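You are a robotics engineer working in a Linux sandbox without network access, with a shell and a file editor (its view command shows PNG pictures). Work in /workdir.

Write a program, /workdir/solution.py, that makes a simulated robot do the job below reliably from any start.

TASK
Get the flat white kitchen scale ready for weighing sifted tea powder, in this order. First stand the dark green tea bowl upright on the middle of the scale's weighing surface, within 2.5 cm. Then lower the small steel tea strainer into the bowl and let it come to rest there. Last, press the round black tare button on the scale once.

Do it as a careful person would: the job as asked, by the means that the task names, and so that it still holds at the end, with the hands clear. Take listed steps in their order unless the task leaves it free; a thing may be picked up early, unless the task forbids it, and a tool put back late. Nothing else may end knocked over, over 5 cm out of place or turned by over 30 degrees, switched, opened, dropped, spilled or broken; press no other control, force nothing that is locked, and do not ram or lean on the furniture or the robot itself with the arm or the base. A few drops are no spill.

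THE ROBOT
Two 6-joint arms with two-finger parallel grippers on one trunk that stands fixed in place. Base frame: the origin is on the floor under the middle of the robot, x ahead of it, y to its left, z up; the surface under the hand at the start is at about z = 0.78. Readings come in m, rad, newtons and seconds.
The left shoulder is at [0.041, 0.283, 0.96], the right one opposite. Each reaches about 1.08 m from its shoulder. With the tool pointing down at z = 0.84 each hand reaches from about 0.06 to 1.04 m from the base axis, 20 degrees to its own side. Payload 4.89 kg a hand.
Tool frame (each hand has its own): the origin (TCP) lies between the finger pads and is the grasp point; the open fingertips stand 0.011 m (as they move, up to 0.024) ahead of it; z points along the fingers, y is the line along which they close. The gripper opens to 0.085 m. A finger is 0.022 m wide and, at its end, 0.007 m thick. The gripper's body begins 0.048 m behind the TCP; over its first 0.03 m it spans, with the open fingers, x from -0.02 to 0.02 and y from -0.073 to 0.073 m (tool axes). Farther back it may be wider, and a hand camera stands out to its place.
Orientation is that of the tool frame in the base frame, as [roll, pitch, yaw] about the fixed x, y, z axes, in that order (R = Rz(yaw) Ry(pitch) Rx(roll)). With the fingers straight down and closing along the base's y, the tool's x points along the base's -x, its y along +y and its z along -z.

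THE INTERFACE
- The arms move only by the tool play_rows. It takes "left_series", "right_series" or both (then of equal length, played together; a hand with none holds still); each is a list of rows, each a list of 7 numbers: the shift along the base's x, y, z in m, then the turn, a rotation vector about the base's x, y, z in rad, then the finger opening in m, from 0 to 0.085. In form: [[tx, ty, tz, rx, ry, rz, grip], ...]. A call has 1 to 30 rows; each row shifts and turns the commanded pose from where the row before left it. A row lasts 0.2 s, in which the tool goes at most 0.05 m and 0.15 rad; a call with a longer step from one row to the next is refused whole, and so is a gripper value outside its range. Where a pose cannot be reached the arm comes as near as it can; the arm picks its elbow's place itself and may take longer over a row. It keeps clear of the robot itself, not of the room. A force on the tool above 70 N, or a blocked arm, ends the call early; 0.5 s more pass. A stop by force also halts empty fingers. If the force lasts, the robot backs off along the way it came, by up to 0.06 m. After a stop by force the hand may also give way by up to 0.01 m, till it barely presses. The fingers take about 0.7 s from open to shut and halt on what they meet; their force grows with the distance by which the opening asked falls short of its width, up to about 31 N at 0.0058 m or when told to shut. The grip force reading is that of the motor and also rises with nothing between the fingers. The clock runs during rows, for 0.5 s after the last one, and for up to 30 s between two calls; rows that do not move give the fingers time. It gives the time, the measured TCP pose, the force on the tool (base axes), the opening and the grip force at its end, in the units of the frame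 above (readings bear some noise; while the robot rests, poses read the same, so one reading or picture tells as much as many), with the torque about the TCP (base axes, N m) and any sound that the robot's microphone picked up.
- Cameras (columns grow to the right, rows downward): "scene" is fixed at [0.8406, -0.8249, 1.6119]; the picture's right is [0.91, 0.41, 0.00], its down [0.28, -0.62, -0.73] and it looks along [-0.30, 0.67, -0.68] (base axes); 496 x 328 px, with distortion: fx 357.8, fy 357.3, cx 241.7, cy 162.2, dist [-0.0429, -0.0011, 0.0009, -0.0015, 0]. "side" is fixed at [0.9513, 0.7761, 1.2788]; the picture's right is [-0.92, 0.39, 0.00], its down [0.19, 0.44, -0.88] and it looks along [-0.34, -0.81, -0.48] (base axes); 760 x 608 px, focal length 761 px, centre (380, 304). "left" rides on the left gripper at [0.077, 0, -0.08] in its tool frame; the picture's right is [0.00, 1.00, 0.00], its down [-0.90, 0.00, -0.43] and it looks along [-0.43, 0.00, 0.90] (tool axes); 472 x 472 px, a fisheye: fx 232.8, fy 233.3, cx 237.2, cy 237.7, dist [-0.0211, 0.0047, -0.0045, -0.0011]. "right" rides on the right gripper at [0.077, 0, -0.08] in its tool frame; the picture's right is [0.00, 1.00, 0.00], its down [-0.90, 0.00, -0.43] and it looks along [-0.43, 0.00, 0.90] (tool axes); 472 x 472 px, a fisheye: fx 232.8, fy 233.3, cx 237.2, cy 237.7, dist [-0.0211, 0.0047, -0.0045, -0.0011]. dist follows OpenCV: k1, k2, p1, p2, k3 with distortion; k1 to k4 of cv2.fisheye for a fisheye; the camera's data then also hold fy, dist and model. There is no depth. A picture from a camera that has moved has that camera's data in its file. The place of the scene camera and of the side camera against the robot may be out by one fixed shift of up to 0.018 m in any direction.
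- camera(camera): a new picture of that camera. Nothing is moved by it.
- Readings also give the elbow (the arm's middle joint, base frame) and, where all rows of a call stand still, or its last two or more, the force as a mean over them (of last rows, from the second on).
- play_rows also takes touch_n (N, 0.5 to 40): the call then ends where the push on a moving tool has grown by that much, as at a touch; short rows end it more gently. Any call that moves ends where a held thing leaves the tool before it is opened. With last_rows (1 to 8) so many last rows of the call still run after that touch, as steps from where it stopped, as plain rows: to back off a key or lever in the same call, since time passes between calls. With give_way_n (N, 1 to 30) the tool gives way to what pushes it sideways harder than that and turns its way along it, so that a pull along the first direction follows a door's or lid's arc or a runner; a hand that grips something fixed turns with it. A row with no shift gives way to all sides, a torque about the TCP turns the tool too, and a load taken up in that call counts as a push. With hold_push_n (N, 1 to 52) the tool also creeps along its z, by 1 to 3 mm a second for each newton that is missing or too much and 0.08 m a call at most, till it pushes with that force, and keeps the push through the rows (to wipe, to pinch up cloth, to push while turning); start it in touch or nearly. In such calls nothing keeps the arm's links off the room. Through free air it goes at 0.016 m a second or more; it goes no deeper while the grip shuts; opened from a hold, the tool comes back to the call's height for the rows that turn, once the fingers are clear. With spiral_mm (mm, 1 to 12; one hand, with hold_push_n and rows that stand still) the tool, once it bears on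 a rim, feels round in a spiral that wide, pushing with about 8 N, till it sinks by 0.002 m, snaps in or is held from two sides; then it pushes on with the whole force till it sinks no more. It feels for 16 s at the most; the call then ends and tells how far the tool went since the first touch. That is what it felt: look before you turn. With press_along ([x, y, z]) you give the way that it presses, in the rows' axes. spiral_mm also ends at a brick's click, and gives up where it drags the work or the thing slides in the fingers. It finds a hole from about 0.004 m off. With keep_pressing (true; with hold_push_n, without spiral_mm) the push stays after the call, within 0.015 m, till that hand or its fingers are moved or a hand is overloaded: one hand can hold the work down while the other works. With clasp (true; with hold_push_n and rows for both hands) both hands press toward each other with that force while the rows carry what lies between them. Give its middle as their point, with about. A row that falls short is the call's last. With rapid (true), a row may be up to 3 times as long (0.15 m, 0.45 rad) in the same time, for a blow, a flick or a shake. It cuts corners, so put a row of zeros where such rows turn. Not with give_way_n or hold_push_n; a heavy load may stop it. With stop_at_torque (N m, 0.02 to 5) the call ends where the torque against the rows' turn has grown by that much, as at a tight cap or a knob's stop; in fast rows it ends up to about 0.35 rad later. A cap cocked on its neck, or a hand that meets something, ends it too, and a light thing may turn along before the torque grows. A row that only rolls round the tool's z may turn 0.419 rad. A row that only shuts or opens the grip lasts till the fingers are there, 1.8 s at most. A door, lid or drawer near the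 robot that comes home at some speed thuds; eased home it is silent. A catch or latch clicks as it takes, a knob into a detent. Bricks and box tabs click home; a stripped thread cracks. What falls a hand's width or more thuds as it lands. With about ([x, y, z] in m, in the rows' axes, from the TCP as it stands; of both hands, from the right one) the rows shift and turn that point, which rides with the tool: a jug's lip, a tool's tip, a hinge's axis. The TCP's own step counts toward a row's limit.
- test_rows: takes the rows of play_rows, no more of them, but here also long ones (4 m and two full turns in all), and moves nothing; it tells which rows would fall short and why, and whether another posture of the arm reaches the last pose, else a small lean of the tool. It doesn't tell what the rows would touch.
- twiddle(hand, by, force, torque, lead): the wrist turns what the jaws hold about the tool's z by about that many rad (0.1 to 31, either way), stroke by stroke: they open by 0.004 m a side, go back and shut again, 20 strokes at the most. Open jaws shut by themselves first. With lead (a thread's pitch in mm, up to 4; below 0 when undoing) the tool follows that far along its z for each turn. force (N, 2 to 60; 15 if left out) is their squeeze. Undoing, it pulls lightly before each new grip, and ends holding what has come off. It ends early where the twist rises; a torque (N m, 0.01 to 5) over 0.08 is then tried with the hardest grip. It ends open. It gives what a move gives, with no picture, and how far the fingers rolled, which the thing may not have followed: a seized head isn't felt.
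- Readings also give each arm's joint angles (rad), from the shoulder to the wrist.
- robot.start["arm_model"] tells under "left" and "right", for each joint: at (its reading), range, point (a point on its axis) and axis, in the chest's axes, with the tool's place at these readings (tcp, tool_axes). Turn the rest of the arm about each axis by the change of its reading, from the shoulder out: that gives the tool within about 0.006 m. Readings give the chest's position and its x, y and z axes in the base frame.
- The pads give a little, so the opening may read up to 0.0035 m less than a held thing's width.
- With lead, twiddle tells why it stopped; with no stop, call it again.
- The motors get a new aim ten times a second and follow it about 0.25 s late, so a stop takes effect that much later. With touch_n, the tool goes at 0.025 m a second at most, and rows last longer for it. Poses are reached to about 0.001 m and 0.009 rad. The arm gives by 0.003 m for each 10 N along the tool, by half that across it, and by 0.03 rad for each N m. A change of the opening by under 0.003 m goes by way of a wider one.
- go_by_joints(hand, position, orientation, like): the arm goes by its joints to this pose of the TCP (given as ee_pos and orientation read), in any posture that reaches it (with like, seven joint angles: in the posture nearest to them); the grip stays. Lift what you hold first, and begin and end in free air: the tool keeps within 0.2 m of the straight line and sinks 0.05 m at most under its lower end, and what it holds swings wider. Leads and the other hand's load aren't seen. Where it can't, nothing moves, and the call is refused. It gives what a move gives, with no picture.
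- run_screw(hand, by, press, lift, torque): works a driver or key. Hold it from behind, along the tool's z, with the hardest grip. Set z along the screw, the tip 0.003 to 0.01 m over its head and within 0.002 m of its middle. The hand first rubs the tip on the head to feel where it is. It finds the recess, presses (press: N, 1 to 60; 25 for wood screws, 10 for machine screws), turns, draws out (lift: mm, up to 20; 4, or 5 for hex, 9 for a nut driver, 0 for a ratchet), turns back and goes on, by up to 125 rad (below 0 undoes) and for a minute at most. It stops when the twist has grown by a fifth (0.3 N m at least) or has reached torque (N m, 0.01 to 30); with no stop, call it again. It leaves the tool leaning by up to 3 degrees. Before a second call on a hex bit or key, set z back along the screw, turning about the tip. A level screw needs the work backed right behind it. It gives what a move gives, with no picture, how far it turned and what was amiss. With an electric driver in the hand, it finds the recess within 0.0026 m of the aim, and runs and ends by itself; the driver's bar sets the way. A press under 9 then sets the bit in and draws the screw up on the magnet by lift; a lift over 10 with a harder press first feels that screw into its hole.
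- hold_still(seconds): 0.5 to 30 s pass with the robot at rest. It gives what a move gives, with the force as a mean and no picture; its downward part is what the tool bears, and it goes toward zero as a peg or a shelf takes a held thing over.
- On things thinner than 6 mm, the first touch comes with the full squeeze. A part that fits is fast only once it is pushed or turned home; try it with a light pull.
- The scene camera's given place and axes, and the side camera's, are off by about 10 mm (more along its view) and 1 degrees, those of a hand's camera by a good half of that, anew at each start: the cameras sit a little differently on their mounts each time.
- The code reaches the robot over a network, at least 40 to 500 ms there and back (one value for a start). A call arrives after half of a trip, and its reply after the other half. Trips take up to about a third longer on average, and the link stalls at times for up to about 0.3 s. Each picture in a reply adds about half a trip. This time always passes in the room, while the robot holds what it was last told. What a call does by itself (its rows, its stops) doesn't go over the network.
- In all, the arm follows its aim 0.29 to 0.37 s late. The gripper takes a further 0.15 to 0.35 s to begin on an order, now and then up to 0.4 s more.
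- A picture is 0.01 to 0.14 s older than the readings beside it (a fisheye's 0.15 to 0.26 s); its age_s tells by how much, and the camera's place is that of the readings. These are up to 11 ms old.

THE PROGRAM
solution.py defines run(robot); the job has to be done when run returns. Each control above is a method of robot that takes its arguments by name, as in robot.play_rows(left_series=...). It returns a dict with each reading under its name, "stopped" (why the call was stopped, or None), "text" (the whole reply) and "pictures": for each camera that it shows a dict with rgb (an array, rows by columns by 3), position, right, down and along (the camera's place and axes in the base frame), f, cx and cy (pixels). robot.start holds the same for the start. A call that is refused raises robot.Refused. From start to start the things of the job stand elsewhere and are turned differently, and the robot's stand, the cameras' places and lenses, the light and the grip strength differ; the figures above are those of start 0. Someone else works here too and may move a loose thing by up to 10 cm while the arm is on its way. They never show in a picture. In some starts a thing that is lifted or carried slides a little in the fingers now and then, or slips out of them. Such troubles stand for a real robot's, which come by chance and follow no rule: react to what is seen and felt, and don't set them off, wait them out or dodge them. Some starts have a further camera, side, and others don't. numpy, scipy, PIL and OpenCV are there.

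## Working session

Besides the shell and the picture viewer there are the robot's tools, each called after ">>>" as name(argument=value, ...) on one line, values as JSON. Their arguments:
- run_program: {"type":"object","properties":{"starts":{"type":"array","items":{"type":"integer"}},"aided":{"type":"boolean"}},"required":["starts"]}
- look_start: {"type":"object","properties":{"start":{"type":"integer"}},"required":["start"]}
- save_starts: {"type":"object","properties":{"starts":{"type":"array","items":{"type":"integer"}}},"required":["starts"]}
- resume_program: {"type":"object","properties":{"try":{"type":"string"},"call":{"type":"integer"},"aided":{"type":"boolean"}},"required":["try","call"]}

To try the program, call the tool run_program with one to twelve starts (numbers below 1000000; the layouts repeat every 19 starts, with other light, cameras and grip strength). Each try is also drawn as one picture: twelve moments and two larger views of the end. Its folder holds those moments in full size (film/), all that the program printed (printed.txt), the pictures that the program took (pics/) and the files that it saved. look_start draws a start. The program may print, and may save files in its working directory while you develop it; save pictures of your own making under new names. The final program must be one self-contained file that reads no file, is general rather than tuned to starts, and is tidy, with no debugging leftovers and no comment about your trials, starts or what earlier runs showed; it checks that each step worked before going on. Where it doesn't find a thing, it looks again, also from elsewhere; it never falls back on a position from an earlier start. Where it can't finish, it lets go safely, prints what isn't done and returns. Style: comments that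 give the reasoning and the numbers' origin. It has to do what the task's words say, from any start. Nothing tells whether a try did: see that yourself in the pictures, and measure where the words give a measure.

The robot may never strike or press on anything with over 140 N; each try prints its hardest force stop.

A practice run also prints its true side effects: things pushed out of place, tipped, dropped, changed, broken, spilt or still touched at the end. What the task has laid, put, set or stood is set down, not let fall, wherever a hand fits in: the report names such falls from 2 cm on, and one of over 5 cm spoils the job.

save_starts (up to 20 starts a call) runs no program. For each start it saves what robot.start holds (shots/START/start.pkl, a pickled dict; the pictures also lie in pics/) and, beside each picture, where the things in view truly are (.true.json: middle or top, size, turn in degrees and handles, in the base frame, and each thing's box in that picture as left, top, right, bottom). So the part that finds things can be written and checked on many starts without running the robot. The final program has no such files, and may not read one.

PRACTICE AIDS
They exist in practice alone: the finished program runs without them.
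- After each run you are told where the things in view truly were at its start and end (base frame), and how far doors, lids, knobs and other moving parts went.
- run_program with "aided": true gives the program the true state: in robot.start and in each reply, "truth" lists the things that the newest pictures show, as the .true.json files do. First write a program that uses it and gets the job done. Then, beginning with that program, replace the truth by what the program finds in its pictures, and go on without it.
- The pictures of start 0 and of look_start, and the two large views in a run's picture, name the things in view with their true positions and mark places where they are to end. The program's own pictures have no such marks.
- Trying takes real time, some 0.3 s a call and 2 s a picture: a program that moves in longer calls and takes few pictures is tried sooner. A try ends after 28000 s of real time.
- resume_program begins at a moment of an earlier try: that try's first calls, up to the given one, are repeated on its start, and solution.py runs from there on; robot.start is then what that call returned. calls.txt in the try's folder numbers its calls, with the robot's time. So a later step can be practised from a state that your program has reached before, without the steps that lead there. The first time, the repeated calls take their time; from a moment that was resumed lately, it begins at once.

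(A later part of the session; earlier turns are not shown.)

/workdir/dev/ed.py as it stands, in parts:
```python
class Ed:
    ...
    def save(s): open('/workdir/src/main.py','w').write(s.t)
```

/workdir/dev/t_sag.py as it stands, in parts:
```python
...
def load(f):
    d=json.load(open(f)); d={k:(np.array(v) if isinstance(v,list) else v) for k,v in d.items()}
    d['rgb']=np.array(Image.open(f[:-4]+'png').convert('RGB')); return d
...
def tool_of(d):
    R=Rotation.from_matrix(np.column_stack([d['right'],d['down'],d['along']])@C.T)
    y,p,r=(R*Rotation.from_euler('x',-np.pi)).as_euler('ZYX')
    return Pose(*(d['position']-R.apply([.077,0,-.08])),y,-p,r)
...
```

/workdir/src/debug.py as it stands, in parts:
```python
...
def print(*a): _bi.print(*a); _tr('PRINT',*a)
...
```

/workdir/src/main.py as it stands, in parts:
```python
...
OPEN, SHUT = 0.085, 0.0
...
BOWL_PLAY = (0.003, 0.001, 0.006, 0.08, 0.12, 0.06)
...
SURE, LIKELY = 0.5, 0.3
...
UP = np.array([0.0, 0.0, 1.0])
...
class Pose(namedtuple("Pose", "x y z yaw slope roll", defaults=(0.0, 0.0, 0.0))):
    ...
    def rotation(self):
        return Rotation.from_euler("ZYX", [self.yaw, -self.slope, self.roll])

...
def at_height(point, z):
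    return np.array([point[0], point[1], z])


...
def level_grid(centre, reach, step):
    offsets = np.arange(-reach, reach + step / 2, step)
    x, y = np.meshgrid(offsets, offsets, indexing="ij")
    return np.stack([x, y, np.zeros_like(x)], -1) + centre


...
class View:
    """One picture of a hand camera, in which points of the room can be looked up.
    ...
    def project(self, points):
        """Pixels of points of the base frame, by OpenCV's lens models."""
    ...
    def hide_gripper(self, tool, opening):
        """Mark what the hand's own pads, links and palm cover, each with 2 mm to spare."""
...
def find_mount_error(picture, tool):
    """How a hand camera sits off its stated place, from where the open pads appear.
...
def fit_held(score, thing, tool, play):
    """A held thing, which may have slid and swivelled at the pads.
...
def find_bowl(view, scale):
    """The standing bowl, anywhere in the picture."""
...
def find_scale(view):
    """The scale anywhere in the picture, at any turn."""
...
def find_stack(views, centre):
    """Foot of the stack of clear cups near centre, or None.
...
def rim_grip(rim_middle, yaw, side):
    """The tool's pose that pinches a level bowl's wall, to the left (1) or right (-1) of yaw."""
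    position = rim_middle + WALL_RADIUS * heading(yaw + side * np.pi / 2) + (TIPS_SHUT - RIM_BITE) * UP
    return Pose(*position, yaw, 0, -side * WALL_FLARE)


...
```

>>> run_program(starts=[500,501,502,503,504,506,507,508,509,511,513,515])

```text
start 500: the program ran to its end; ended at 112 s after 67 calls; force stops 0; side effects: none; picture: runs/022_start500/film.png
truly, at the start (base frame, m): tea bowl middle [0.839, 0.378, 0.81], turned -47.0 degrees; kitchen scale pan top [0.698, -0.03, 0.798], turned -90.0 degrees; tea strainer middle [0.384, -0.201, 0.804], turned -167.0 degrees; kitchen scale tare button middle [0.594, -0.085, 0.799], slid to -0.0 (shut 0.0, open 0.002); plastic cup middle [0.632, 0.279, 0.926], turned -90.0 degrees; plastic cup middle [0.632, 0.279, 0.921], turned -90.0 degrees; plastic cup middle [0.632, 0.279, 0.916], turned -90.0 degrees; plastic cup middle [0.632, 0.279, 0.911], turned -90.0 degrees; plastic cup middle [0.632, 0.279, 0.906], turned -90.0 degrees; plastic cup middle [0.632, 0.279, 0.901], turned -90.0 degrees; plastic cup middle [0.632, 0.279, 0.896], turned -90.0 degrees; plastic cup middle [0.632, 0.279, 0.891], turned -90.0 degrees; plastic cup middle [0.632, 0.279, 0.886], turned -90.0 degrees; plastic cup middle [0.632, 0.279, 0.881], turned -90.0 degrees; plastic cup middle [0.632, 0.279, 0.876], turned -90.0 degrees; plastic cup middle [0.632, 0.279, 0.872], turned -90.0 degrees
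truly, at the end (base frame, m): tea bowl middle [0.698, -0.028, 0.828], turned -65.0 degrees; kitchen scale pan top [0.698, -0.03, 0.798], turned -90.0 degrees; tea strainer middle [0.699, -0.073, 0.856], turned 90.0 degrees; kitchen scale tare button middle [0.594, -0.085, 0.799], slid to -0.0 (shut 0.0, open 0.002); plastic cup middle [0.632, 0.279, 0.926], turned -90.0 degrees; plastic cup middle [0.632, 0.279, 0.921], turned -90.0 degrees; plastic cup middle [0.632, 0.279, 0.916], turned -90.0 degrees; plastic cup middle [0.632, 0.279, 0.911], turned -90.0 degrees; plastic cup middle [0.632, 0.279, 0.906], turned -90.0 degrees; plastic cup middle [0.632, 0.279, 0.901], turned -90.0 degrees; plastic cup middle [0.632, 0.279, 0.896], turned -90.0 degrees; plastic cup middle [0.632, 0.279, 0.891], turned -90.0 degrees; plastic cup middle [0.632, 0.279, 0.886], turned -90.0 degrees; plastic cup middle [0.632, 0.279, 0.881], turned -90.0 degrees; plastic cup middle [0.632, 0.279, 0.876], turned -90.0 degrees; plastic cup middle [0.632, 0.279, 0.872], turned -90.0 degrees
truly, parts that move: kitchen scale tare button slides from 0 (shut) to 2 (open) mm: -0 at the start, -0 to -0 on the way, -0 at the end
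Done: the bowl stands 1 mm from the middle of the scale, the strainer rests in it, and tare is pressed.

start 501: the program ran to its end; ended at 138 s after 67 calls; force stops 0; side effects: none; picture: runs/022_start501/film.png
truly, at the start (base frame, m): tea bowl middle [0.872, 0.401, 0.81], turned -149.0 degrees; kitchen scale pan top [0.698, 0.02, 0.798], turned -90.0 degrees; tea strainer middle [0.384, -0.401, 0.804], turned -136.0 degrees; kitchen scale tare button middle [0.594, -0.035, 0.799], slid to -0.0 (shut 0.0, open 0.002); plastic cup middle [0.632, 0.329, 0.926], turned -90.0 degrees; plastic cup middle [0.632, 0.329, 0.921], turned -90.0 degrees; plastic cup middle [0.632, 0.329, 0.916], turned -90.0 degrees; plastic cup middle [0.632, 0.329, 0.911], turned -90.0 degrees; plastic cup middle [0.632, 0.329, 0.906], turned -90.0 degrees; plastic cup middle [0.632, 0.329, 0.901], turned -90.0 degrees; plastic glove middle [0.659, -0.232, 0.782], its own corners [[0.552, -0.172, 0.78], [0.54, -0.315, 0.78], [0.676, -0.355, 0.796], [0.764, -0.167, 0.79]], 100% lying open; plastic cup middle [0.632, 0.329, 0.896], turned -90.0 degrees; plastic glove middle [0.666, -0.241, 0.78], its own corners [[0.538, -0.19, 0.78], [0.554, -0.335, 0.78], [0.698, -0.37, 0.781], [0.812, -0.196, 0.78]], 100% lying open; plastic cup middle [0.632, 0.329, 0.891], turned -90.0 degrees; kitchen scale middle [0.68, 0.02, 0.789], turned -90.0 degrees; plastic cup middle [0.632, 0.329, 0.886], turned -90.0 degrees
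truly, at the end (base frame, m): tea bowl middle [0.698, 0.018, 0.828], turned -165.0 degrees; kitchen scale pan top [0.698, 0.02, 0.798], turned -90.0 degrees; tea strainer middle [0.697, -0.028, 0.855], turned 90.0 degrees; kitchen scale tare button middle [0.594, -0.035, 0.799], slid to -0.0 (shut 0.0, open 0.002); plastic cup middle [0.632, 0.329, 0.926], turned -90.0 degrees; plastic cup middle [0.632, 0.329, 0.921], turned -90.0 degrees; plastic cup middle [0.632, 0.329, 0.916], turned -90.0 degrees; plastic cup middle [0.632, 0.329, 0.911], turned -90.0 degrees; plastic cup middle [0.632, 0.329, 0.906], turned -90.0 degrees; plastic cup middle [0.632, 0.329, 0.901], turned -90.0 degrees; plastic cup middle [0.632, 0.329, 0.896], turned -90.0 degrees; plastic cup middle [0.632, 0.329, 0.891], turned -90.0 degrees; plastic cup middle [0.632, 0.329, 0.886], turned -90.0 degrees; plastic cup middle [0.632, 0.329, 0.881], turned -90.0 degrees; plastic cup middle [0.632, 0.329, 0.876], turned -90.0 degrees; plastic cup middle [0.632, 0.329, 0.872], turned -90.0 degrees
truly, parts that move: kitchen scale tare button slides from 0 (shut) to 2 (open) mm: -0 at the start, -0 to -0 on the way, -0 at the end
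Done: the bowl stands 3 mm from the middle of the scale, the strainer rests in it, and tare is pressed.

start 502: the program ran to its end; ended at 109 s after 67 calls; force stops 0; side effects: none; picture: runs/022_start502/film.png
truly, at the start (base frame, m): tea bowl middle [0.829, 0.348, 0.81], turned 136.0 degrees; kitchen scale pan top [0.748, -0.03, 0.798], turned -90.0 degrees; tea strainer middle [0.352, -0.298, 0.804], turned -135.0 degrees; kitchen scale tare button middle [0.644, -0.085, 0.799], slid to -0.0 (shut 0.0, open 0.002); plastic cup middle [0.682, 0.279, 0.926], turned -90.0 degrees; plastic cup middle [0.682, 0.279, 0.921], turned -90.0 degrees; plastic cup middle [0.682, 0.279, 0.916], turned -90.0 degrees; plastic cup middle [0.682, 0.279, 0.911], turned -90.0 degrees; plastic cup middle [0.682, 0.279, 0.906], turned -90.0 degrees; plastic cup middle [0.682, 0.279, 0.901], turned -90.0 degrees; plastic cup middle [0.682, 0.279, 0.896], turned -90.0 degrees; plastic cup middle [0.682, 0.279, 0.891], turned -90.0 degrees; plastic cup middle [0.682, 0.279, 0.886], turned -90.0 degrees; plastic cup middle [0.682, 0.279, 0.881], turned -90.0 degrees; plastic cup middle [0.682, 0.279, 0.876], turned -90.0 degrees; plastic cup middle [0.682, 0.279, 0.872], turned -90.0 degrees
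truly, at the end (base frame, m): tea bowl middle [0.751, -0.03, 0.828], turned 107.0 degrees; kitchen scale pan top [0.748, -0.03, 0.798], turned -90.0 degrees; tea strainer middle [0.756, -0.072, 0.855], turned 89.0 degrees; kitchen scale tare button middle [0.644, -0.085, 0.799], slid to -0.0 (shut 0.0, open 0.002); plastic cup middle [0.682, 0.279, 0.926], turned -90.0 degrees; plastic cup middle [0.682, 0.279, 0.921], turned -90.0 degrees; plastic cup middle [0.682, 0.279, 0.916], turned -90.0 degrees; plastic cup middle [0.682, 0.279, 0.911], turned -90.0 degrees; plastic cup middle [0.682, 0.279, 0.906], turned -90.0 degrees; plastic cup middle [0.682, 0.279, 0.901], turned -90.0 degrees; plastic cup middle [0.682, 0.279, 0.896], turned -90.0 degrees; plastic cup middle [0.682, 0.279, 0.891], turned -90.0 degrees; plastic cup middle [0.682, 0.279, 0.886], turned -90.0 degrees; plastic cup middle [0.682, 0.279, 0.881], turned -90.0 degrees; plastic cup middle [0.682, 0.279, 0.876], turned -90.0 degrees; plastic cup middle [0.682, 0.279, 0.872], turned -90.0 degrees
truly, parts that move: kitchen scale tare button slides from 0 (shut) to 2 (open) mm: -0 at the start, -0 to -0 on the way, -0 at the end
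Done: the bowl stands 4 mm from the middle of the scale, the strainer rests in it, and tare is pressed.

start 503: the program ran to its end; ended at 105 s after 67 calls; force stops 0; side effects: none; picture: runs/022_start503/film.png
truly, at the start (base frame, m): tea bowl middle [0.81, 0.348, 0.81], turned -136.0 degrees; kitchen scale pan top [0.698, -0.03, 0.798], turned -90.0 degrees; tea strainer middle [0.354, -0.451, 0.804], turned -129.0 degrees; kitchen scale tare button middle [0.594, -0.085, 0.799], slid to -0.0 (shut 0.0, open 0.002); plastic cup middle [0.632, 0.279, 0.926], turned -90.0 degrees; plastic cup middle [0.632, 0.279, 0.921], turned -90.0 degrees; plastic cup middle [0.632, 0.279, 0.916], turned -90.0 degrees; plastic cup middle [0.632, 0.279, 0.911], turned -90.0 degrees; plastic cup middle [0.632, 0.279, 0.906], turned -90.0 degrees; plastic cup middle [0.632, 0.279, 0.901], turned -90.0 degrees; plastic cup middle [0.632, 0.279, 0.896], turned -90.0 degrees; plastic cup middle [0.632, 0.279, 0.891], turned -90.0 degrees; plastic cup middle [0.632, 0.279, 0.886], turned -90.0 degrees; plastic cup middle [0.632, 0.279, 0.881], turned -90.0 degrees; plastic cup middle [0.632, 0.279, 0.876], turned -90.0 degrees; plastic cup middle [0.632, 0.279, 0.872], turned -90.0 degrees
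truly, at the end (base frame, m): tea bowl middle [0.699, -0.027, 0.828], turned -168.0 degrees; kitchen scale pan top [0.698, -0.03, 0.798], turned -90.0 degrees; tea strainer middle [0.697, -0.068, 0.854], turned 90.0 degrees; kitchen scale tare button middle [0.594, -0.085, 0.799], slid to -0.0 (shut 0.0, open 0.002); plastic cup middle [0.632, 0.279, 0.926], turned -90.0 degrees; plastic cup middle [0.632, 0.279, 0.921], turned -90.0 degrees; plastic cup middle [0.632, 0.279, 0.916], turned -90.0 degrees; plastic cup middle [0.632, 0.279, 0.911], turned -90.0 degrees; plastic cup middle [0.632, 0.279, 0.906], turned -90.0 degrees; plastic cup middle [0.632, 0.279, 0.901], turned -90.0 degrees; plastic cup middle [0.632, 0.279, 0.896], turned -90.0 degrees; plastic cup middle [0.632, 0.279, 0.891], turned -90.0 degrees; plastic cup middle [0.632, 0.279, 0.886], turned -90.0 degrees; plastic cup middle [0.632, 0.279, 0.881], turned -90.0 degrees; plastic cup middle [0.632, 0.279, 0.876], turned -90.0 degrees; plastic cup middle [0.632, 0.279, 0.872], turned -90.0 degrees
truly, parts that move: kitchen scale tare button slides from 0 (shut) to 2 (open) mm: -0 at the start, -0 to -0 on the way, -0 at the end
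Done: the bowl stands 6 mm from the middle of the scale, the strainer rests in it, and tare is pressed.

start 504: the program ran to its end; ended at 118 s after 71 calls; force stops 0; side effects: none; picture: runs/022_start504/film.png
truly, at the start (base frame, m): tea bowl middle [0.888, 0.442, 0.81], turned 1.0 degrees; kitchen scale pan top [0.698, 0.02, 0.798], turned -90.0 degrees; tea strainer middle [0.317, -0.124, 0.804], turned 170.0 degrees; kitchen scale tare button middle [0.594, -0.035, 0.799], slid to -0.0 (shut 0.0, open 0.002); plastic cup middle [0.632, 0.329, 0.926], turned -90.0 degrees; plastic cup middle [0.632, 0.329, 0.921], turned -90.0 degrees; plastic cup middle [0.632, 0.329, 0.916], turned -90.0 degrees; plastic cup middle [0.632, 0.329, 0.911], turned -90.0 degrees; plastic cup middle [0.632, 0.329, 0.906], turned -90.0 degrees; plastic cup middle [0.632, 0.329, 0.901], turned -90.0 degrees; plastic cup middle [0.632, 0.329, 0.896], turned -90.0 degrees; plastic cup middle [0.632, 0.329, 0.891], turned -90.0 degrees; plastic cup middle [0.632, 0.329, 0.886], turned -90.0 degrees; plastic cup middle [0.632, 0.329, 0.881], turned -90.0 degrees; plastic cup middle [0.632, 0.329, 0.876], turned -90.0 degrees; plastic cup middle [0.632, 0.329, 0.872], turned -90.0 degrees
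truly, at the end (base frame, m): tea bowl middle [0.697, 0.021, 0.828], turned -15.0 degrees; kitchen scale pan top [0.698, 0.02, 0.798], turned -90.0 degrees; tea strainer middle [0.698, -0.025, 0.855], turned 92.0 degrees; kitchen scale tare button middle [0.594, -0.035, 0.799], slid to -0.0 (shut 0.0, open 0.002); plastic cup middle [0.632, 0.329, 0.926], turned -90.0 degrees; plastic cup middle [0.632, 0.329, 0.921], turned -90.0 degrees; plastic cup middle [0.632, 0.329, 0.916], turned -90.0 degrees; plastic cup middle [0.632, 0.329, 0.911], turned -90.0 degrees; plastic cup middle [0.632, 0.329, 0.906], turned -90.0 degrees; plastic cup middle [0.632, 0.329, 0.901], turned -90.0 degrees; plastic cup middle [0.632, 0.329, 0.896], turned -90.0 degrees; plastic cup middle [0.632, 0.329, 0.891], turned -90.0 degrees; plastic cup middle [0.632, 0.329, 0.886], turned -90.0 degrees; plastic cup middle [0.632, 0.329, 0.881], turned -90.0 degrees; plastic cup middle [0.632, 0.329, 0.876], turned -90.0 degrees; plastic cup middle [0.632, 0.329, 0.872], turned -90.0 degrees
truly, parts that move: kitchen scale tare button slides from 0 (shut) to 2 (open) mm: -0 at the start, -0 to -0 on the way, -0 at the end
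Trying the bowl again: it is no longer where it was.
Done: the bowl stands 2 mm from the middle of the scale, the strainer rests in it, and tare is pressed.

start 506: the program ran to its end; ended at 118 s after 71 calls; force stops 0; side effects: none; picture: runs/022_start506/film.png
truly, at the start (base frame, m): tea bowl middle [0.868, 0.341, 0.81], turned -153.0 degrees; kitchen scale pan top [0.698, -0.03, 0.798], turned -90.0 degrees; tea strainer middle [0.308, -0.195, 0.804], turned -177.0 degrees; kitchen scale tare button middle [0.594, -0.085, 0.799], slid to -0.0 (shut 0.0, open 0.002); plastic cup middle [0.632, 0.279, 0.926], turned -90.0 degrees; plastic cup middle [0.632, 0.279, 0.921], turned -90.0 degrees; plastic cup middle [0.632, 0.279, 0.916], turned -90.0 degrees; plastic cup middle [0.632, 0.279, 0.911], turned -90.0 degrees; plastic cup middle [0.632, 0.279, 0.906], turned -90.0 degrees; plastic cup middle [0.632, 0.279, 0.901], turned -90.0 degrees; plastic cup middle [0.632, 0.279, 0.896], turned -90.0 degrees; plastic cup middle [0.632, 0.279, 0.891], turned -90.0 degrees; plastic cup middle [0.632, 0.279, 0.886], turned -90.0 degrees; plastic cup middle [0.632, 0.279, 0.881], turned -90.0 degrees; plastic cup middle [0.632, 0.279, 0.876], turned -90.0 degrees; plastic cup middle [0.632, 0.279, 0.872], turned -90.0 degrees
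truly, at the end (base frame, m): tea bowl middle [0.701, -0.03, 0.828], turned -153.0 degrees; kitchen scale pan top [0.698, -0.03, 0.798], turned -90.0 degrees; tea strainer middle [0.698, -0.075, 0.856], turned 89.0 degrees; kitchen scale tare button middle [0.594, -0.085, 0.799], slid to -0.0 (shut 0.0, open 0.002); plastic cup middle [0.632, 0.279, 0.926], turned -90.0 degrees; plastic cup middle [0.632, 0.279, 0.921], turned -90.0 degrees; plastic cup middle [0.632, 0.279, 0.916], turned -90.0 degrees; plastic cup middle [0.632, 0.279, 0.911], turned -90.0 degrees; plastic cup middle [0.632, 0.279, 0.906], turned -90.0 degrees; plastic cup middle [0.632, 0.279, 0.901], turned -90.0 degrees; plastic cup middle [0.632, 0.279, 0.896], turned -90.0 degrees; plastic cup middle [0.632, 0.279, 0.891], turned -90.0 degrees; plastic cup middle [0.632, 0.279, 0.886], turned -90.0 degrees; plastic cup middle [0.632, 0.279, 0.881], turned -90.0 degrees; plastic cup middle [0.632, 0.279, 0.876], turned -90.0 degrees; plastic cup middle [0.632, 0.279, 0.872], turned -90.0 degrees
truly, parts that move: kitchen scale tare button slides from 0 (shut) to 2 (open) mm: -0 at the start, -0 to -0 on the way, -0 at the end
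Done: the bowl stands 0 mm from the middle of the scale, the strainer rests in it, and tare is pressed.

start 507: the program ran to its end; ended at 138 s after 86 calls; force stops 0; side effects: none; picture: runs/022_start507/film.png
truly, at the start (base frame, m): tea bowl middle [0.876, 0.269, 0.81], turned 79.0 degrees; kitchen scale pan top [0.698, -0.08, 0.798], turned -90.0 degrees; tea strainer middle [0.291, -0.449, 0.804], turned -111.0 degrees; kitchen scale tare button middle [0.594, -0.135, 0.799], slid to -0.0 (shut 0.0, open 0.002); plastic cup middle [0.632, 0.229, 0.926], turned -90.0 degrees; plastic cup middle [0.632, 0.229, 0.921], turned -90.0 degrees; plastic cup middle [0.632, 0.229, 0.916], turned -90.0 degrees; plastic cup middle [0.632, 0.229, 0.911], turned -90.0 degrees; plastic cup middle [0.632, 0.229, 0.906], turned -90.0 degrees; plastic cup middle [0.632, 0.229, 0.901], turned -90.0 degrees; plastic cup middle [0.632, 0.229, 0.896], turned -90.0 degrees; plastic cup middle [0.632, 0.229, 0.891], turned -90.0 degrees; plastic cup middle [0.632, 0.229, 0.886], turned -90.0 degrees; plastic cup middle [0.632, 0.229, 0.881], turned -90.0 degrees; plastic cup middle [0.632, 0.229, 0.876], turned -90.0 degrees; plastic cup middle [0.632, 0.229, 0.872], turned -90.0 degrees
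truly, at the end (base frame, m): tea bowl middle [0.699, -0.084, 0.828], turned 79.0 degrees; kitchen scale pan top [0.698, -0.08, 0.798], turned -90.0 degrees; tea strainer middle [0.699, -0.126, 0.855], turned 91.0 degrees; kitchen scale tare button middle [0.594, -0.135, 0.799], slid to -0.0 (shut 0.0, open 0.002); plastic cup middle [0.632, 0.229, 0.926], turned -90.0 degrees; plastic cup middle [0.632, 0.229, 0.921], turned -90.0 degrees; plastic cup middle [0.632, 0.229, 0.916], turned -90.0 degrees; plastic cup middle [0.632, 0.229, 0.911], turned -90.0 degrees; plastic cup middle [0.632, 0.229, 0.906], turned -90.0 degrees; plastic cup middle [0.632, 0.229, 0.901], turned -90.0 degrees; plastic cup middle [0.632, 0.229, 0.896], turned -90.0 degrees; plastic cup middle [0.632, 0.229, 0.891], turned -90.0 degrees; plastic cup middle [0.632, 0.229, 0.886], turned -90.0 degrees; plastic cup middle [0.632, 0.229, 0.881], turned -90.0 degrees; plastic cup middle [0.632, 0.229, 0.876], turned -90.0 degrees; plastic cup middle [0.632, 0.229, 0.872], turned -90.0 degrees
truly, parts that move: kitchen scale tare button slides from 0 (shut) to 2 (open) mm: -0 at the start, -0 to -0 on the way, -0 at the end
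Trying the strainer again: it has slid down.
Done: the bowl stands 4 mm from the middle of the scale, the strainer rests in it, and tare is pressed.

start 508: the program ran to its end; ended at 116 s after 67 calls; force stops 0; side effects: none; picture: runs/022_start508/film.png
truly, at the start (base frame, m): tea bowl middle [0.831, 0.239, 0.81], turned -22.0 degrees; kitchen scale pan top [0.698, -0.13, 0.798], turned -90.0 degrees; tea strainer middle [0.423, -0.227, 0.804], turned -176.0 degrees; kitchen scale tare button middle [0.594, -0.185, 0.799], slid to -0.0 (shut 0.0, open 0.002); plastic cup middle [0.632, 0.179, 0.926], turned -90.0 degrees; plastic cup middle [0.632, 0.179, 0.921], turned -90.0 degrees; plastic cup middle [0.632, 0.179, 0.916], turned -90.0 degrees; plastic cup middle [0.632, 0.179, 0.911], turned -90.0 degrees; plastic cup middle [0.632, 0.179, 0.906], turned -90.0 degrees; plastic cup middle [0.632, 0.179, 0.901], turned -90.0 degrees; plastic cup middle [0.632, 0.179, 0.896], turned -90.0 degrees; plastic cup middle [0.632, 0.179, 0.891], turned -90.0 degrees; plastic cup middle [0.632, 0.179, 0.886], turned -90.0 degrees; plastic cup middle [0.632, 0.179, 0.881], turned -90.0 degrees; plastic cup middle [0.632, 0.179, 0.876], turned -90.0 degrees; plastic cup middle [0.632, 0.179, 0.872], turned -90.0 degrees
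truly, at the end (base frame, m): tea bowl middle [0.698, -0.129, 0.828], turned 57.0 degrees; kitchen scale pan top [0.698, -0.13, 0.798], turned -90.0 degrees; tea strainer middle [0.703, -0.176, 0.856], turned 90.0 degrees; kitchen scale tare button middle [0.594, -0.185, 0.799], slid to -0.0 (shut 0.0, open 0.002); plastic cup middle [0.632, 0.179, 0.926], turned -90.0 degrees; plastic cup middle [0.632, 0.179, 0.921], turned -90.0 degrees; plastic cup middle [0.632, 0.179, 0.916], turned -90.0 degrees; plastic cup middle [0.632, 0.179, 0.911], turned -90.0 degrees; plastic cup middle [0.632, 0.179, 0.906], turned -90.0 degrees; plastic cup middle [0.632, 0.179, 0.901], turned -90.0 degrees; plastic cup middle [0.632, 0.179, 0.896], turned -90.0 degrees; plastic cup middle [0.632, 0.179, 0.891], turned -90.0 degrees; plastic cup middle [0.632, 0.179, 0.886], turned -90.0 degrees; plastic cup middle [0.632, 0.179, 0.881], turned -90.0 degrees; plastic cup middle [0.632, 0.179, 0.876], turned -90.0 degrees; plastic cup middle [0.632, 0.179, 0.872], turned -90.0 degrees
truly, parts that move: kitchen scale tare button slides from 0 (shut) to 2 (open) mm: -0 at the start, -0 to -0 on the way, -0 at the end
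Done: the bowl stands 1 mm from the middle of the scale, the strainer rests in it, and tare is pressed.

start 509: the program ran to its end; ended at 107 s after 67 calls; force stops 0; side effects: none; picture: runs/022_start509/film.png
truly, at the start (base frame, m): tea bowl middle [0.911, 0.324, 0.81], turned -96.0 degrees; kitchen scale pan top [0.748, -0.03, 0.798], turned -90.0 degrees; tea strainer middle [0.372, -0.418, 0.804], turned -145.0 degrees; kitchen scale tare button middle [0.644, -0.085, 0.799], slid to -0.0 (shut 0.0, open 0.002); plastic cup middle [0.682, 0.279, 0.926], turned -90.0 degrees; plastic cup middle [0.682, 0.279, 0.921], turned -90.0 degrees; plastic cup middle [0.682, 0.279, 0.916], turned -90.0 degrees; plastic cup middle [0.682, 0.279, 0.911], turned -90.0 degrees; plastic cup middle [0.682, 0.279, 0.906], turned -90.0 degrees; plastic cup middle [0.682, 0.279, 0.901], turned -90.0 degrees; plastic cup middle [0.682, 0.279, 0.896], turned -90.0 degrees; plastic cup middle [0.682, 0.279, 0.891], turned -90.0 degrees; plastic cup middle [0.682, 0.279, 0.886], turned -90.0 degrees; plastic cup middle [0.682, 0.279, 0.881], turned -90.0 degrees; plastic cup middle [0.682, 0.279, 0.876], turned -90.0 degrees; plastic cup middle [0.682, 0.279, 0.872], turned -90.0 degrees
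truly, at the end (base frame, m): tea bowl middle [0.75, -0.03, 0.828], turned -94.0 degrees; kitchen scale pan top [0.748, -0.03, 0.798], turned -90.0 degrees; tea strainer middle [0.748, -0.075, 0.856], turned 89.0 degrees; kitchen scale tare button middle [0.644, -0.085, 0.799], slid to -0.0 (shut 0.0, open 0.002); plastic cup middle [0.682, 0.279, 0.926], turned -90.0 degrees; plastic cup middle [0.682, 0.279, 0.921], turned -90.0 degrees; plastic cup middle [0.682, 0.279, 0.916], turned -90.0 degrees; plastic cup middle [0.682, 0.279, 0.911], turned -90.0 degrees; plastic cup middle [0.682, 0.279, 0.906], turned -90.0 degrees; plastic cup middle [0.682, 0.279, 0.901], turned -90.0 degrees; plastic cup middle [0.682, 0.279, 0.896], turned -90.0 degrees; plastic cup middle [0.682, 0.279, 0.891], turned -90.0 degrees; plastic cup middle [0.682, 0.279, 0.886], turned -90.0 degrees; plastic cup middle [0.682, 0.279, 0.881], turned -90.0 degrees; plastic cup middle [0.682, 0.279, 0.876], turned -90.0 degrees; plastic cup middle [0.682, 0.279, 0.872], turned -90.0 degrees
truly, parts that move: kitchen scale tare button slides from 0 (shut) to 2 (open) mm: -0 at the start, -0 to -0 on the way, -0 at the end
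Done: the bowl stands 1 mm from the middle of the scale, the strainer rests in it, and tare is pressed.

start 511: the program ran to its end; ended at 105 s after 65 calls; force stops 0; side effects: dish was pushed out of place; picture: runs/022_start511/film.png
truly, at the start (base frame, m): tea bowl middle [0.901, 0.372, 0.81], turned 178.0 degrees; kitchen scale pan top [0.698, -0.03, 0.798], turned -90.0 degrees; tea strainer middle [0.319, -0.361, 0.804], turned 169.0 degrees; kitchen scale tare button middle [0.594, -0.085, 0.799], slid to -0.0 (shut 0.0, open 0.002); plastic cup middle [0.632, 0.279, 0.926], turned -90.0 degrees; plastic cup middle [0.632, 0.279, 0.921], turned -90.0 degrees; plastic cup middle [0.632, 0.279, 0.916], turned -90.0 degrees; plastic cup middle [0.632, 0.279, 0.911], turned -90.0 degrees; plastic cup middle [0.632, 0.279, 0.906], turned -90.0 degrees; plastic cup middle [0.632, 0.279, 0.901], turned -90.0 degrees; plastic cup middle [0.632, 0.279, 0.896], turned -90.0 degrees; plastic cup middle [0.632, 0.279, 0.891], turned -90.0 degrees; plastic cup middle [0.632, 0.279, 0.886], turned -90.0 degrees; plastic cup middle [0.632, 0.279, 0.881], turned -90.0 degrees; plastic cup middle [0.632, 0.279, 0.876], turned -90.0 degrees; plastic cup middle [0.632, 0.279, 0.872], turned -90.0 degrees
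truly, at the end (base frame, m): tea bowl middle [0.708, -0.03, 0.828], turned 166.0 degrees; kitchen scale pan top [0.698, -0.03, 0.798], turned -90.0 degrees; tea strainer middle [0.71, -0.074, 0.856], turned 91.0 degrees; kitchen scale tare button middle [0.594, -0.085, 0.799], slid to -0.0 (shut 0.0, open 0.002); plastic cup middle [0.632, 0.279, 0.926], turned -90.0 degrees; plastic cup middle [0.632, 0.279, 0.921], turned -90.0 degrees; plastic cup middle [0.632, 0.279, 0.916], turned -90.0 degrees; plastic cup middle [0.632, 0.279, 0.911], turned -90.0 degrees; plastic cup middle [0.632, 0.279, 0.906], turned -90.0 degrees; plastic cup middle [0.632, 0.279, 0.901], turned -90.0 degrees; plastic cup middle [0.632, 0.279, 0.896], turned -90.0 degrees; plastic cup middle [0.632, 0.279, 0.891], turned -90.0 degrees; plastic cup middle [0.632, 0.279, 0.886], turned -90.0 degrees; plastic cup middle [0.632, 0.279, 0.881], turned -90.0 degrees; plastic cup middle [0.632, 0.279, 0.876], turned -90.0 degrees; plastic cup middle [0.632, 0.279, 0.872], turned -90.0 degrees
truly, parts that move: kitchen scale tare button slides from 0 (shut) to 2 (open) mm: -0 at the start, -0 to -0 on the way, -0 at the end
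Done: the bowl stands 10 mm from the middle of the scale, the strainer rests in it, and tare is pressed.

start 513: the program ran to its end; ended at 116 s after 68 calls; force stops 0; side effects: none; picture: runs/022_start513/film.png
truly, at the start (base frame, m): tea bowl middle [0.857, 0.331, 0.81], turned -13.0 degrees; kitchen scale pan top [0.698, -0.08, 0.798], turned -90.0 degrees; tea strainer middle [0.287, -0.505, 0.804], turned 75.0 degrees; kitchen scale tare button middle [0.594, -0.135, 0.799], slid to -0.0 (shut 0.0, open 0.002); plastic cup middle [0.632, 0.229, 0.926], turned -90.0 degrees; plastic cup middle [0.632, 0.229, 0.921], turned -90.0 degrees; plastic cup middle [0.632, 0.229, 0.916], turned -90.0 degrees; plastic cup middle [0.632, 0.229, 0.911], turned -90.0 degrees; plastic cup middle [0.632, 0.229, 0.906], turned -90.0 degrees; plastic glove middle [0.659, -0.332, 0.782], its own corners [[0.552, -0.272, 0.78], [0.54, -0.415, 0.78], [0.676, -0.455, 0.796], [0.764, -0.267, 0.79]], 100% lying open; plastic glove middle [0.666, -0.341, 0.78], its own corners [[0.538, -0.29, 0.78], [0.554, -0.435, 0.78], [0.698, -0.47, 0.781], [0.812, -0.296, 0.78]], 100% lying open; plastic cup middle [0.632, 0.229, 0.901], turned -90.0 degrees; plastic cup middle [0.632, 0.229, 0.896], turned -90.0 degrees; plastic cup middle [0.632, 0.229, 0.891], turned -90.0 degrees; plastic cup middle [0.632, 0.229, 0.886], turned -90.0 degrees; kitchen scale middle [0.68, -0.08, 0.789], turned -90.0 degrees
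truly, at the end (base frame, m): tea bowl middle [0.696, -0.079, 0.828], turned 0.0 degrees; kitchen scale pan top [0.698, -0.08, 0.798], turned -90.0 degrees; tea strainer middle [0.698, -0.124, 0.856], turned 92.0 degrees; kitchen scale tare button middle [0.594, -0.135, 0.799], slid to -0.0 (shut 0.0, open 0.002); plastic cup middle [0.632, 0.229, 0.926], turned -90.0 degrees; plastic cup middle [0.632, 0.229, 0.921], turned -90.0 degrees; plastic cup middle [0.632, 0.229, 0.916], turned -90.0 degrees; plastic cup middle [0.632, 0.229, 0.911], turned -90.0 degrees; plastic cup middle [0.632, 0.229, 0.906], turned -90.0 degrees; plastic cup middle [0.632, 0.229, 0.901], turned -90.0 degrees; plastic cup middle [0.632, 0.229, 0.896], turned -90.0 degrees; plastic cup middle [0.632, 0.229, 0.891], turned -90.0 degrees; plastic cup middle [0.632, 0.229, 0.886], turned -90.0 degrees; plastic cup middle [0.632, 0.229, 0.881], turned -90.0 degrees; plastic cup middle [0.632, 0.229, 0.876], turned -90.0 degrees; plastic cup middle [0.632, 0.229, 0.872], turned -90.0 degrees
truly, parts that move: kitchen scale tare button slides from 0 (shut) to 2 (open) mm: -0 at the start, -0 to -0 on the way, -0 at the end
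Done: the bowl stands 1 mm from the middle of the scale, the strainer rests in it, and tare is pressed.

start 515: the program ran to its end; ended at 141 s after 82 calls; force stops 0; side effects: none; picture: runs/022_start515/film.png
truly, at the start (base frame, m): tea bowl middle [0.926, 0.455, 0.81], turned -178.0 degrees; kitchen scale pan top [0.748, 0.02, 0.798], turned -90.0 degrees; tea strainer middle [0.378, -0.185, 0.804], turned 102.0 degrees; kitchen scale tare button middle [0.644, -0.035, 0.799], slid to -0.0 (shut 0.0, open 0.002); plastic cup middle [0.682, 0.329, 0.926], turned -90.0 degrees; plastic cup middle [0.682, 0.329, 0.921], turned -90.0 degrees; plastic cup middle [0.682, 0.329, 0.916], turned -90.0 degrees; plastic cup middle [0.682, 0.329, 0.911], turned -90.0 degrees; plastic cup middle [0.682, 0.329, 0.906], turned -90.0 degrees; plastic cup middle [0.682, 0.329, 0.901], turned -90.0 degrees; plastic cup middle [0.682, 0.329, 0.896], turned -90.0 degrees; plastic cup middle [0.682, 0.329, 0.891], turned -90.0 degrees; plastic cup middle [0.682, 0.329, 0.886], turned -90.0 degrees; plastic cup middle [0.682, 0.329, 0.881], turned -90.0 degrees; plastic cup middle [0.682, 0.329, 0.876], turned -90.0 degrees; plastic cup middle [0.682, 0.329, 0.872], turned -90.0 degrees
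truly, at the end (base frame, m): tea bowl middle [0.748, 0.02, 0.828], turned 58.0 degrees; kitchen scale pan top [0.748, 0.02, 0.798], turned -90.0 degrees; tea strainer middle [0.753, -0.028, 0.856], turned 88.0 degrees; kitchen scale tare button middle [0.644, -0.035, 0.799], slid to -0.0 (shut 0.0, open 0.002); plastic cup middle [0.682, 0.329, 0.926], turned -90.0 degrees; plastic cup middle [0.682, 0.329, 0.921], turned -90.0 degrees; plastic cup middle [0.682, 0.329, 0.916], turned -90.0 degrees; plastic cup middle [0.682, 0.329, 0.911], turned -90.0 degrees; plastic cup middle [0.682, 0.329, 0.906], turned -90.0 degrees; plastic cup middle [0.682, 0.329, 0.901], turned -90.0 degrees; plastic cup middle [0.682, 0.329, 0.896], turned -90.0 degrees; plastic cup middle [0.682, 0.329, 0.891], turned -90.0 degrees; plastic cup middle [0.682, 0.329, 0.886], turned -90.0 degrees; plastic cup middle [0.682, 0.329, 0.881], turned -90.0 degrees; plastic cup middle [0.682, 0.329, 0.876], turned -90.0 degrees; plastic cup middle [0.682, 0.329, 0.872], turned -90.0 degrees
truly, parts that move: kitchen scale tare button slides from 0 (shut) to 2 (open) mm: -0 at the start, -0 to -0 on the way, -0 at the end
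Trying the bowl again: it slipped out of the fingers.
Done: the bowl stands 1 mm from the middle of the scale, the strainer rests in it, and tare is pressed.
```

View /workdir/runs/022_start511/film.png

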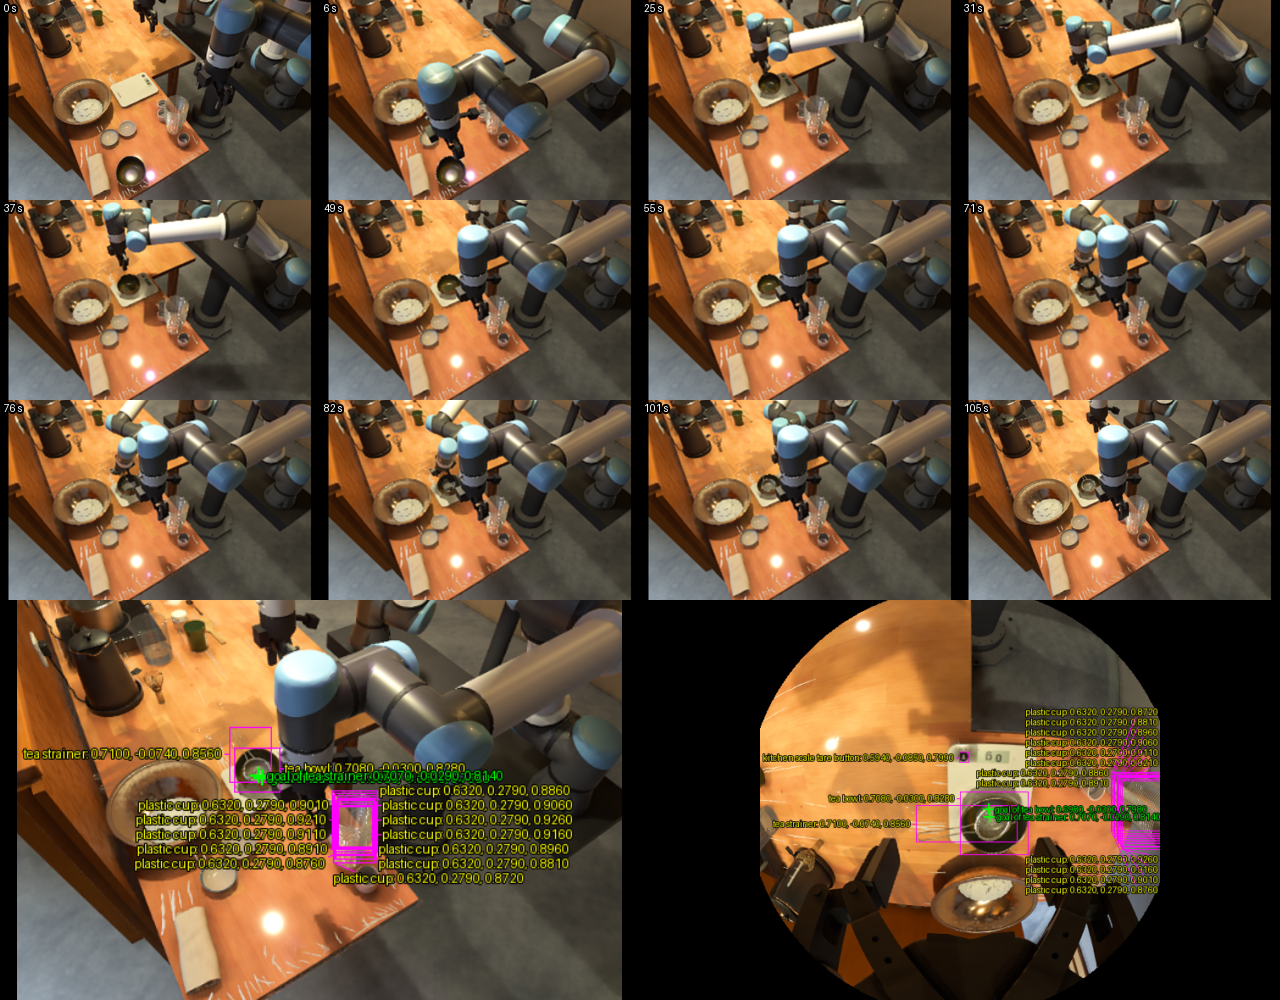

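```bash
cd /workdir && sed -n 1,30p runs/022_start511/calls.txt | awk '{printf "%s:%s:%s ", $1,$2,substr($4,1,4)}'; echo; python3 - <<'EOF'
from PIL import Image, ImageDraw
import glob, json
fs=sorted(glob.glob('/workdir/runs/022_start511/pics/*_left.png'))
for f in fs: print(f[-12:-9],[round(v,3) for v in json.load(open(f[:-3]+'json'))['position']],end='; ')
fs=[fs[i] for i in (1,4,5,6,7,8)]
S=400
W=Image.new('RGB',(S*3,S*2))
for i,f in enumerate(fs):
    im=Image.open(f).resize((S,S),Image.LANCZOS)
    ImageDraw.Draw(im).text((2,2),f[-12:-9],fill=(0,255,255))
    W.paste(im,(S*(i%3),S*(i//3)))
W.save('/workdir/dev/slips.png')
EOF
```

```text
1:3.2:play 2:3.3:came 3:6.2:play 4:6.5:came 5:7.3:test 6:9.4:play 7:9.5:came 8:11.1:play 9:11.1:came 10:14.5:play 11:14.6:came 12:16.9:play 13:18.9:play 14:19.0:came 15:25.1:play 16:25.2:came 17:26.8:play 18:27.9:hold 19:30.0:play 20:31.1:hold 21:32.2:play 22:33.3:hold 23:35.2:play 24:36.9:play 25:39.1:play 26:39.2:came 27:42.4:play 28:42.5:came 29:44.6:play 30:44.7:came 
000 [0.525, 0.392, 1.219]; 005 [0.801, 0.378, 1.149]; 008 [0.827, 0.31, 0.997]; 010 [0.826, 0.311, 0.952]; 013 [0.826, 0.31, 0.916]; 016 [0.826, 0.311, 0.964]; 019 [0.62, -0.092, 0.969]; 031 [0.662, -0.031, 1.149]; 034 [0.674, 0.301, 1.149]; 051 [0.673, 0.301, 1.149]; 
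```

View /workdir/dev/slips.png

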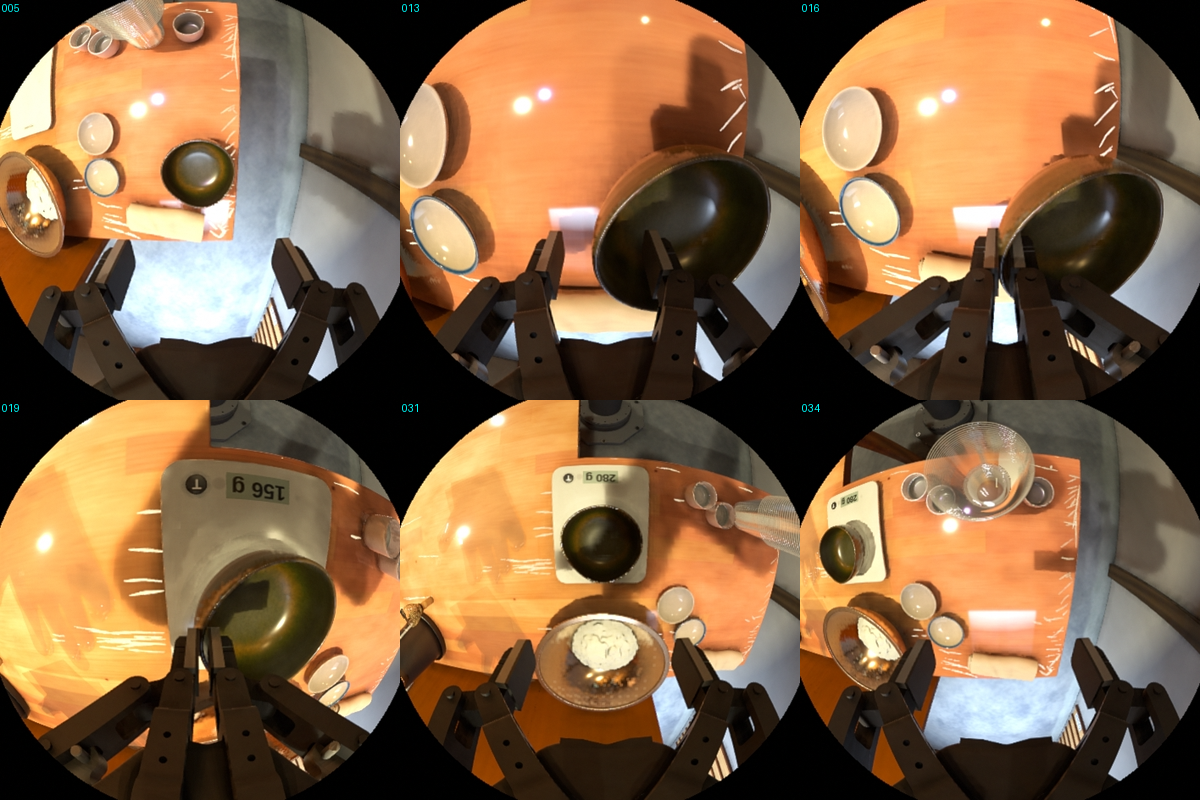

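```bash
cd /workdir && cat > dev/t_way.py <<'EOF'
from t_sag import *
import pickle, os, types
def back(v,px,z):
    g=level_grid(at_height(v.position,z),.45,.001); d=np.linalg.norm(v.project(g)-px,axis=-1); return g[np.unravel_index(d.argmin(),d.shape)]
def setup(run):
    V={}
    for side,n in (('left',2),('right',1)):
        P=[load(f) for f in sorted(glob.glob(run+f'/pics/*_{side}.json'))[:2]]
        err=max((find_mount_error(p,tool_of(p)) for p in P),key=lambda x:x[0])[1]; V[side+'err']=err
        for i in range(n):
            v=View(P[i],err); v.hide_gripper(tool_of(P[i]),OPEN); V[side,i]=v
    scale=find_scale(V['right',0]); bowl=find_bowl(V['left',1],scale.pose)
    if scale.score<SURE or bowl.score<SURE: return None
    stack=find_stack([V['left',0],V['right',0],V['left',1]],(bowl.pose.position+scale.pose.position)/2)
    return dict(run=run,scale=tuple(scale.pose),bowl=tuple(bowl.pose),stack=stack,err=V['lefterr'],pic=V['left',1].picture)
if __name__=='__main__':
    S=[s for s in Pool().map(setup,sorted(glob.glob('runs/02[012]_start*')+glob.glob('runs/01[89]_start*'))) if s]
    pickle.dump(S,open('dev/ways.pkl','wb')); print(len(S))
    s=[s for s in S if s['run'].endswith('511')][0]; k=472/400; sc=Pose(*s['scale']); print('scale',np.round(sc,3))
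    def vw(n,o):
        d=load(s['run']+f'/pics/{n}_left.json'); v=View(d,s['err']); v.hide_gripper(tool_of(d),o); return v,tool_of(d)
    v,_=vw('005',OPEN)
    for name,px,z in (('dish',(96,133),.81),('dish edge',(96,113),.81),('blue',(103,177),.81),('cupA',(80,35),.82),('cupB',(100,40),.82),('cupC',(188,23),.82)): print(name,back(v,np.array(px)*k,z).round(3))
    v,_=vw('034',OPEN)
    for name,px,z in (('dish after',(118,201),.81),('cupA',(114,87),.82),('cupB',(139,99),.82),('cupA edge',(114,100),.82)): print(name,back(v,np.array(px)*k,z).round(3))
    v,_=vw('031',OPEN)
    for name,px,z in (('cupA',(303,95),.82),('cupB',(323,115),.82),('big near',(202,215),.87)): print(name,back(v,np.array(px)*k,z).round(3))
    for n in ('016','019'):
        v,t=vw(n,.005); g=Pose(*(t.position-rim_grip(np.zeros(3),t.yaw,1).position))
        for play in (BOWL_PLAY,(.006,.003,.012,.1,.2,.2)):
            f=fit_held(partial(bowl_score,v),g,t,play); print(n,round(f.score,2),'drop mm',round(1000*(g.z-f.pose.z)),'tilt',np.degrees(np.arccos(f.pose.rotation.apply(UP)[2])).round(),np.round(f.pose,3))
EOF
python3 dev/t_way.py
```

```text
52
scale [ 0.679 -0.031  0.798 -0.001  0.     0.   ]
dish [0.823 0.185 0.81 ]
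dish edge [0.786 0.188 0.81 ]
blue [0.91  0.187 0.81 ]
cupA [0.614 0.153 0.82 ]
cupB [0.643 0.201 0.82 ]
cupC [0.637 0.358 0.82 ]
dish after [0.835 0.133 0.81 ]
cupA [0.618 0.153 0.82 ]
cupB [0.646 0.198 0.82 ]
cupA edge [0.641 0.152 0.82 ]
cupA [0.616 0.15  0.82 ]
cupB [0.646 0.197 0.82 ]
big near [ 0.82  -0.028  0.87 ]
016 0.73 drop mm 5 tilt 4.0 [ 0.91   0.373  0.879 -0.092 -0.051 -0.05 ]
016 0.74 drop mm 6 tilt 4.0 [ 0.912  0.373  0.878 -0.085 -0.069 -0.03 ]
019 0.23 drop mm 2 tilt 4.0 [ 0.698 -0.03   0.887 -0.042  0.076  0.007]
019 0.72 drop mm 31 tilt 9.0 [ 0.704 -0.028  0.858 -0.044 -0.029 -0.163]
```

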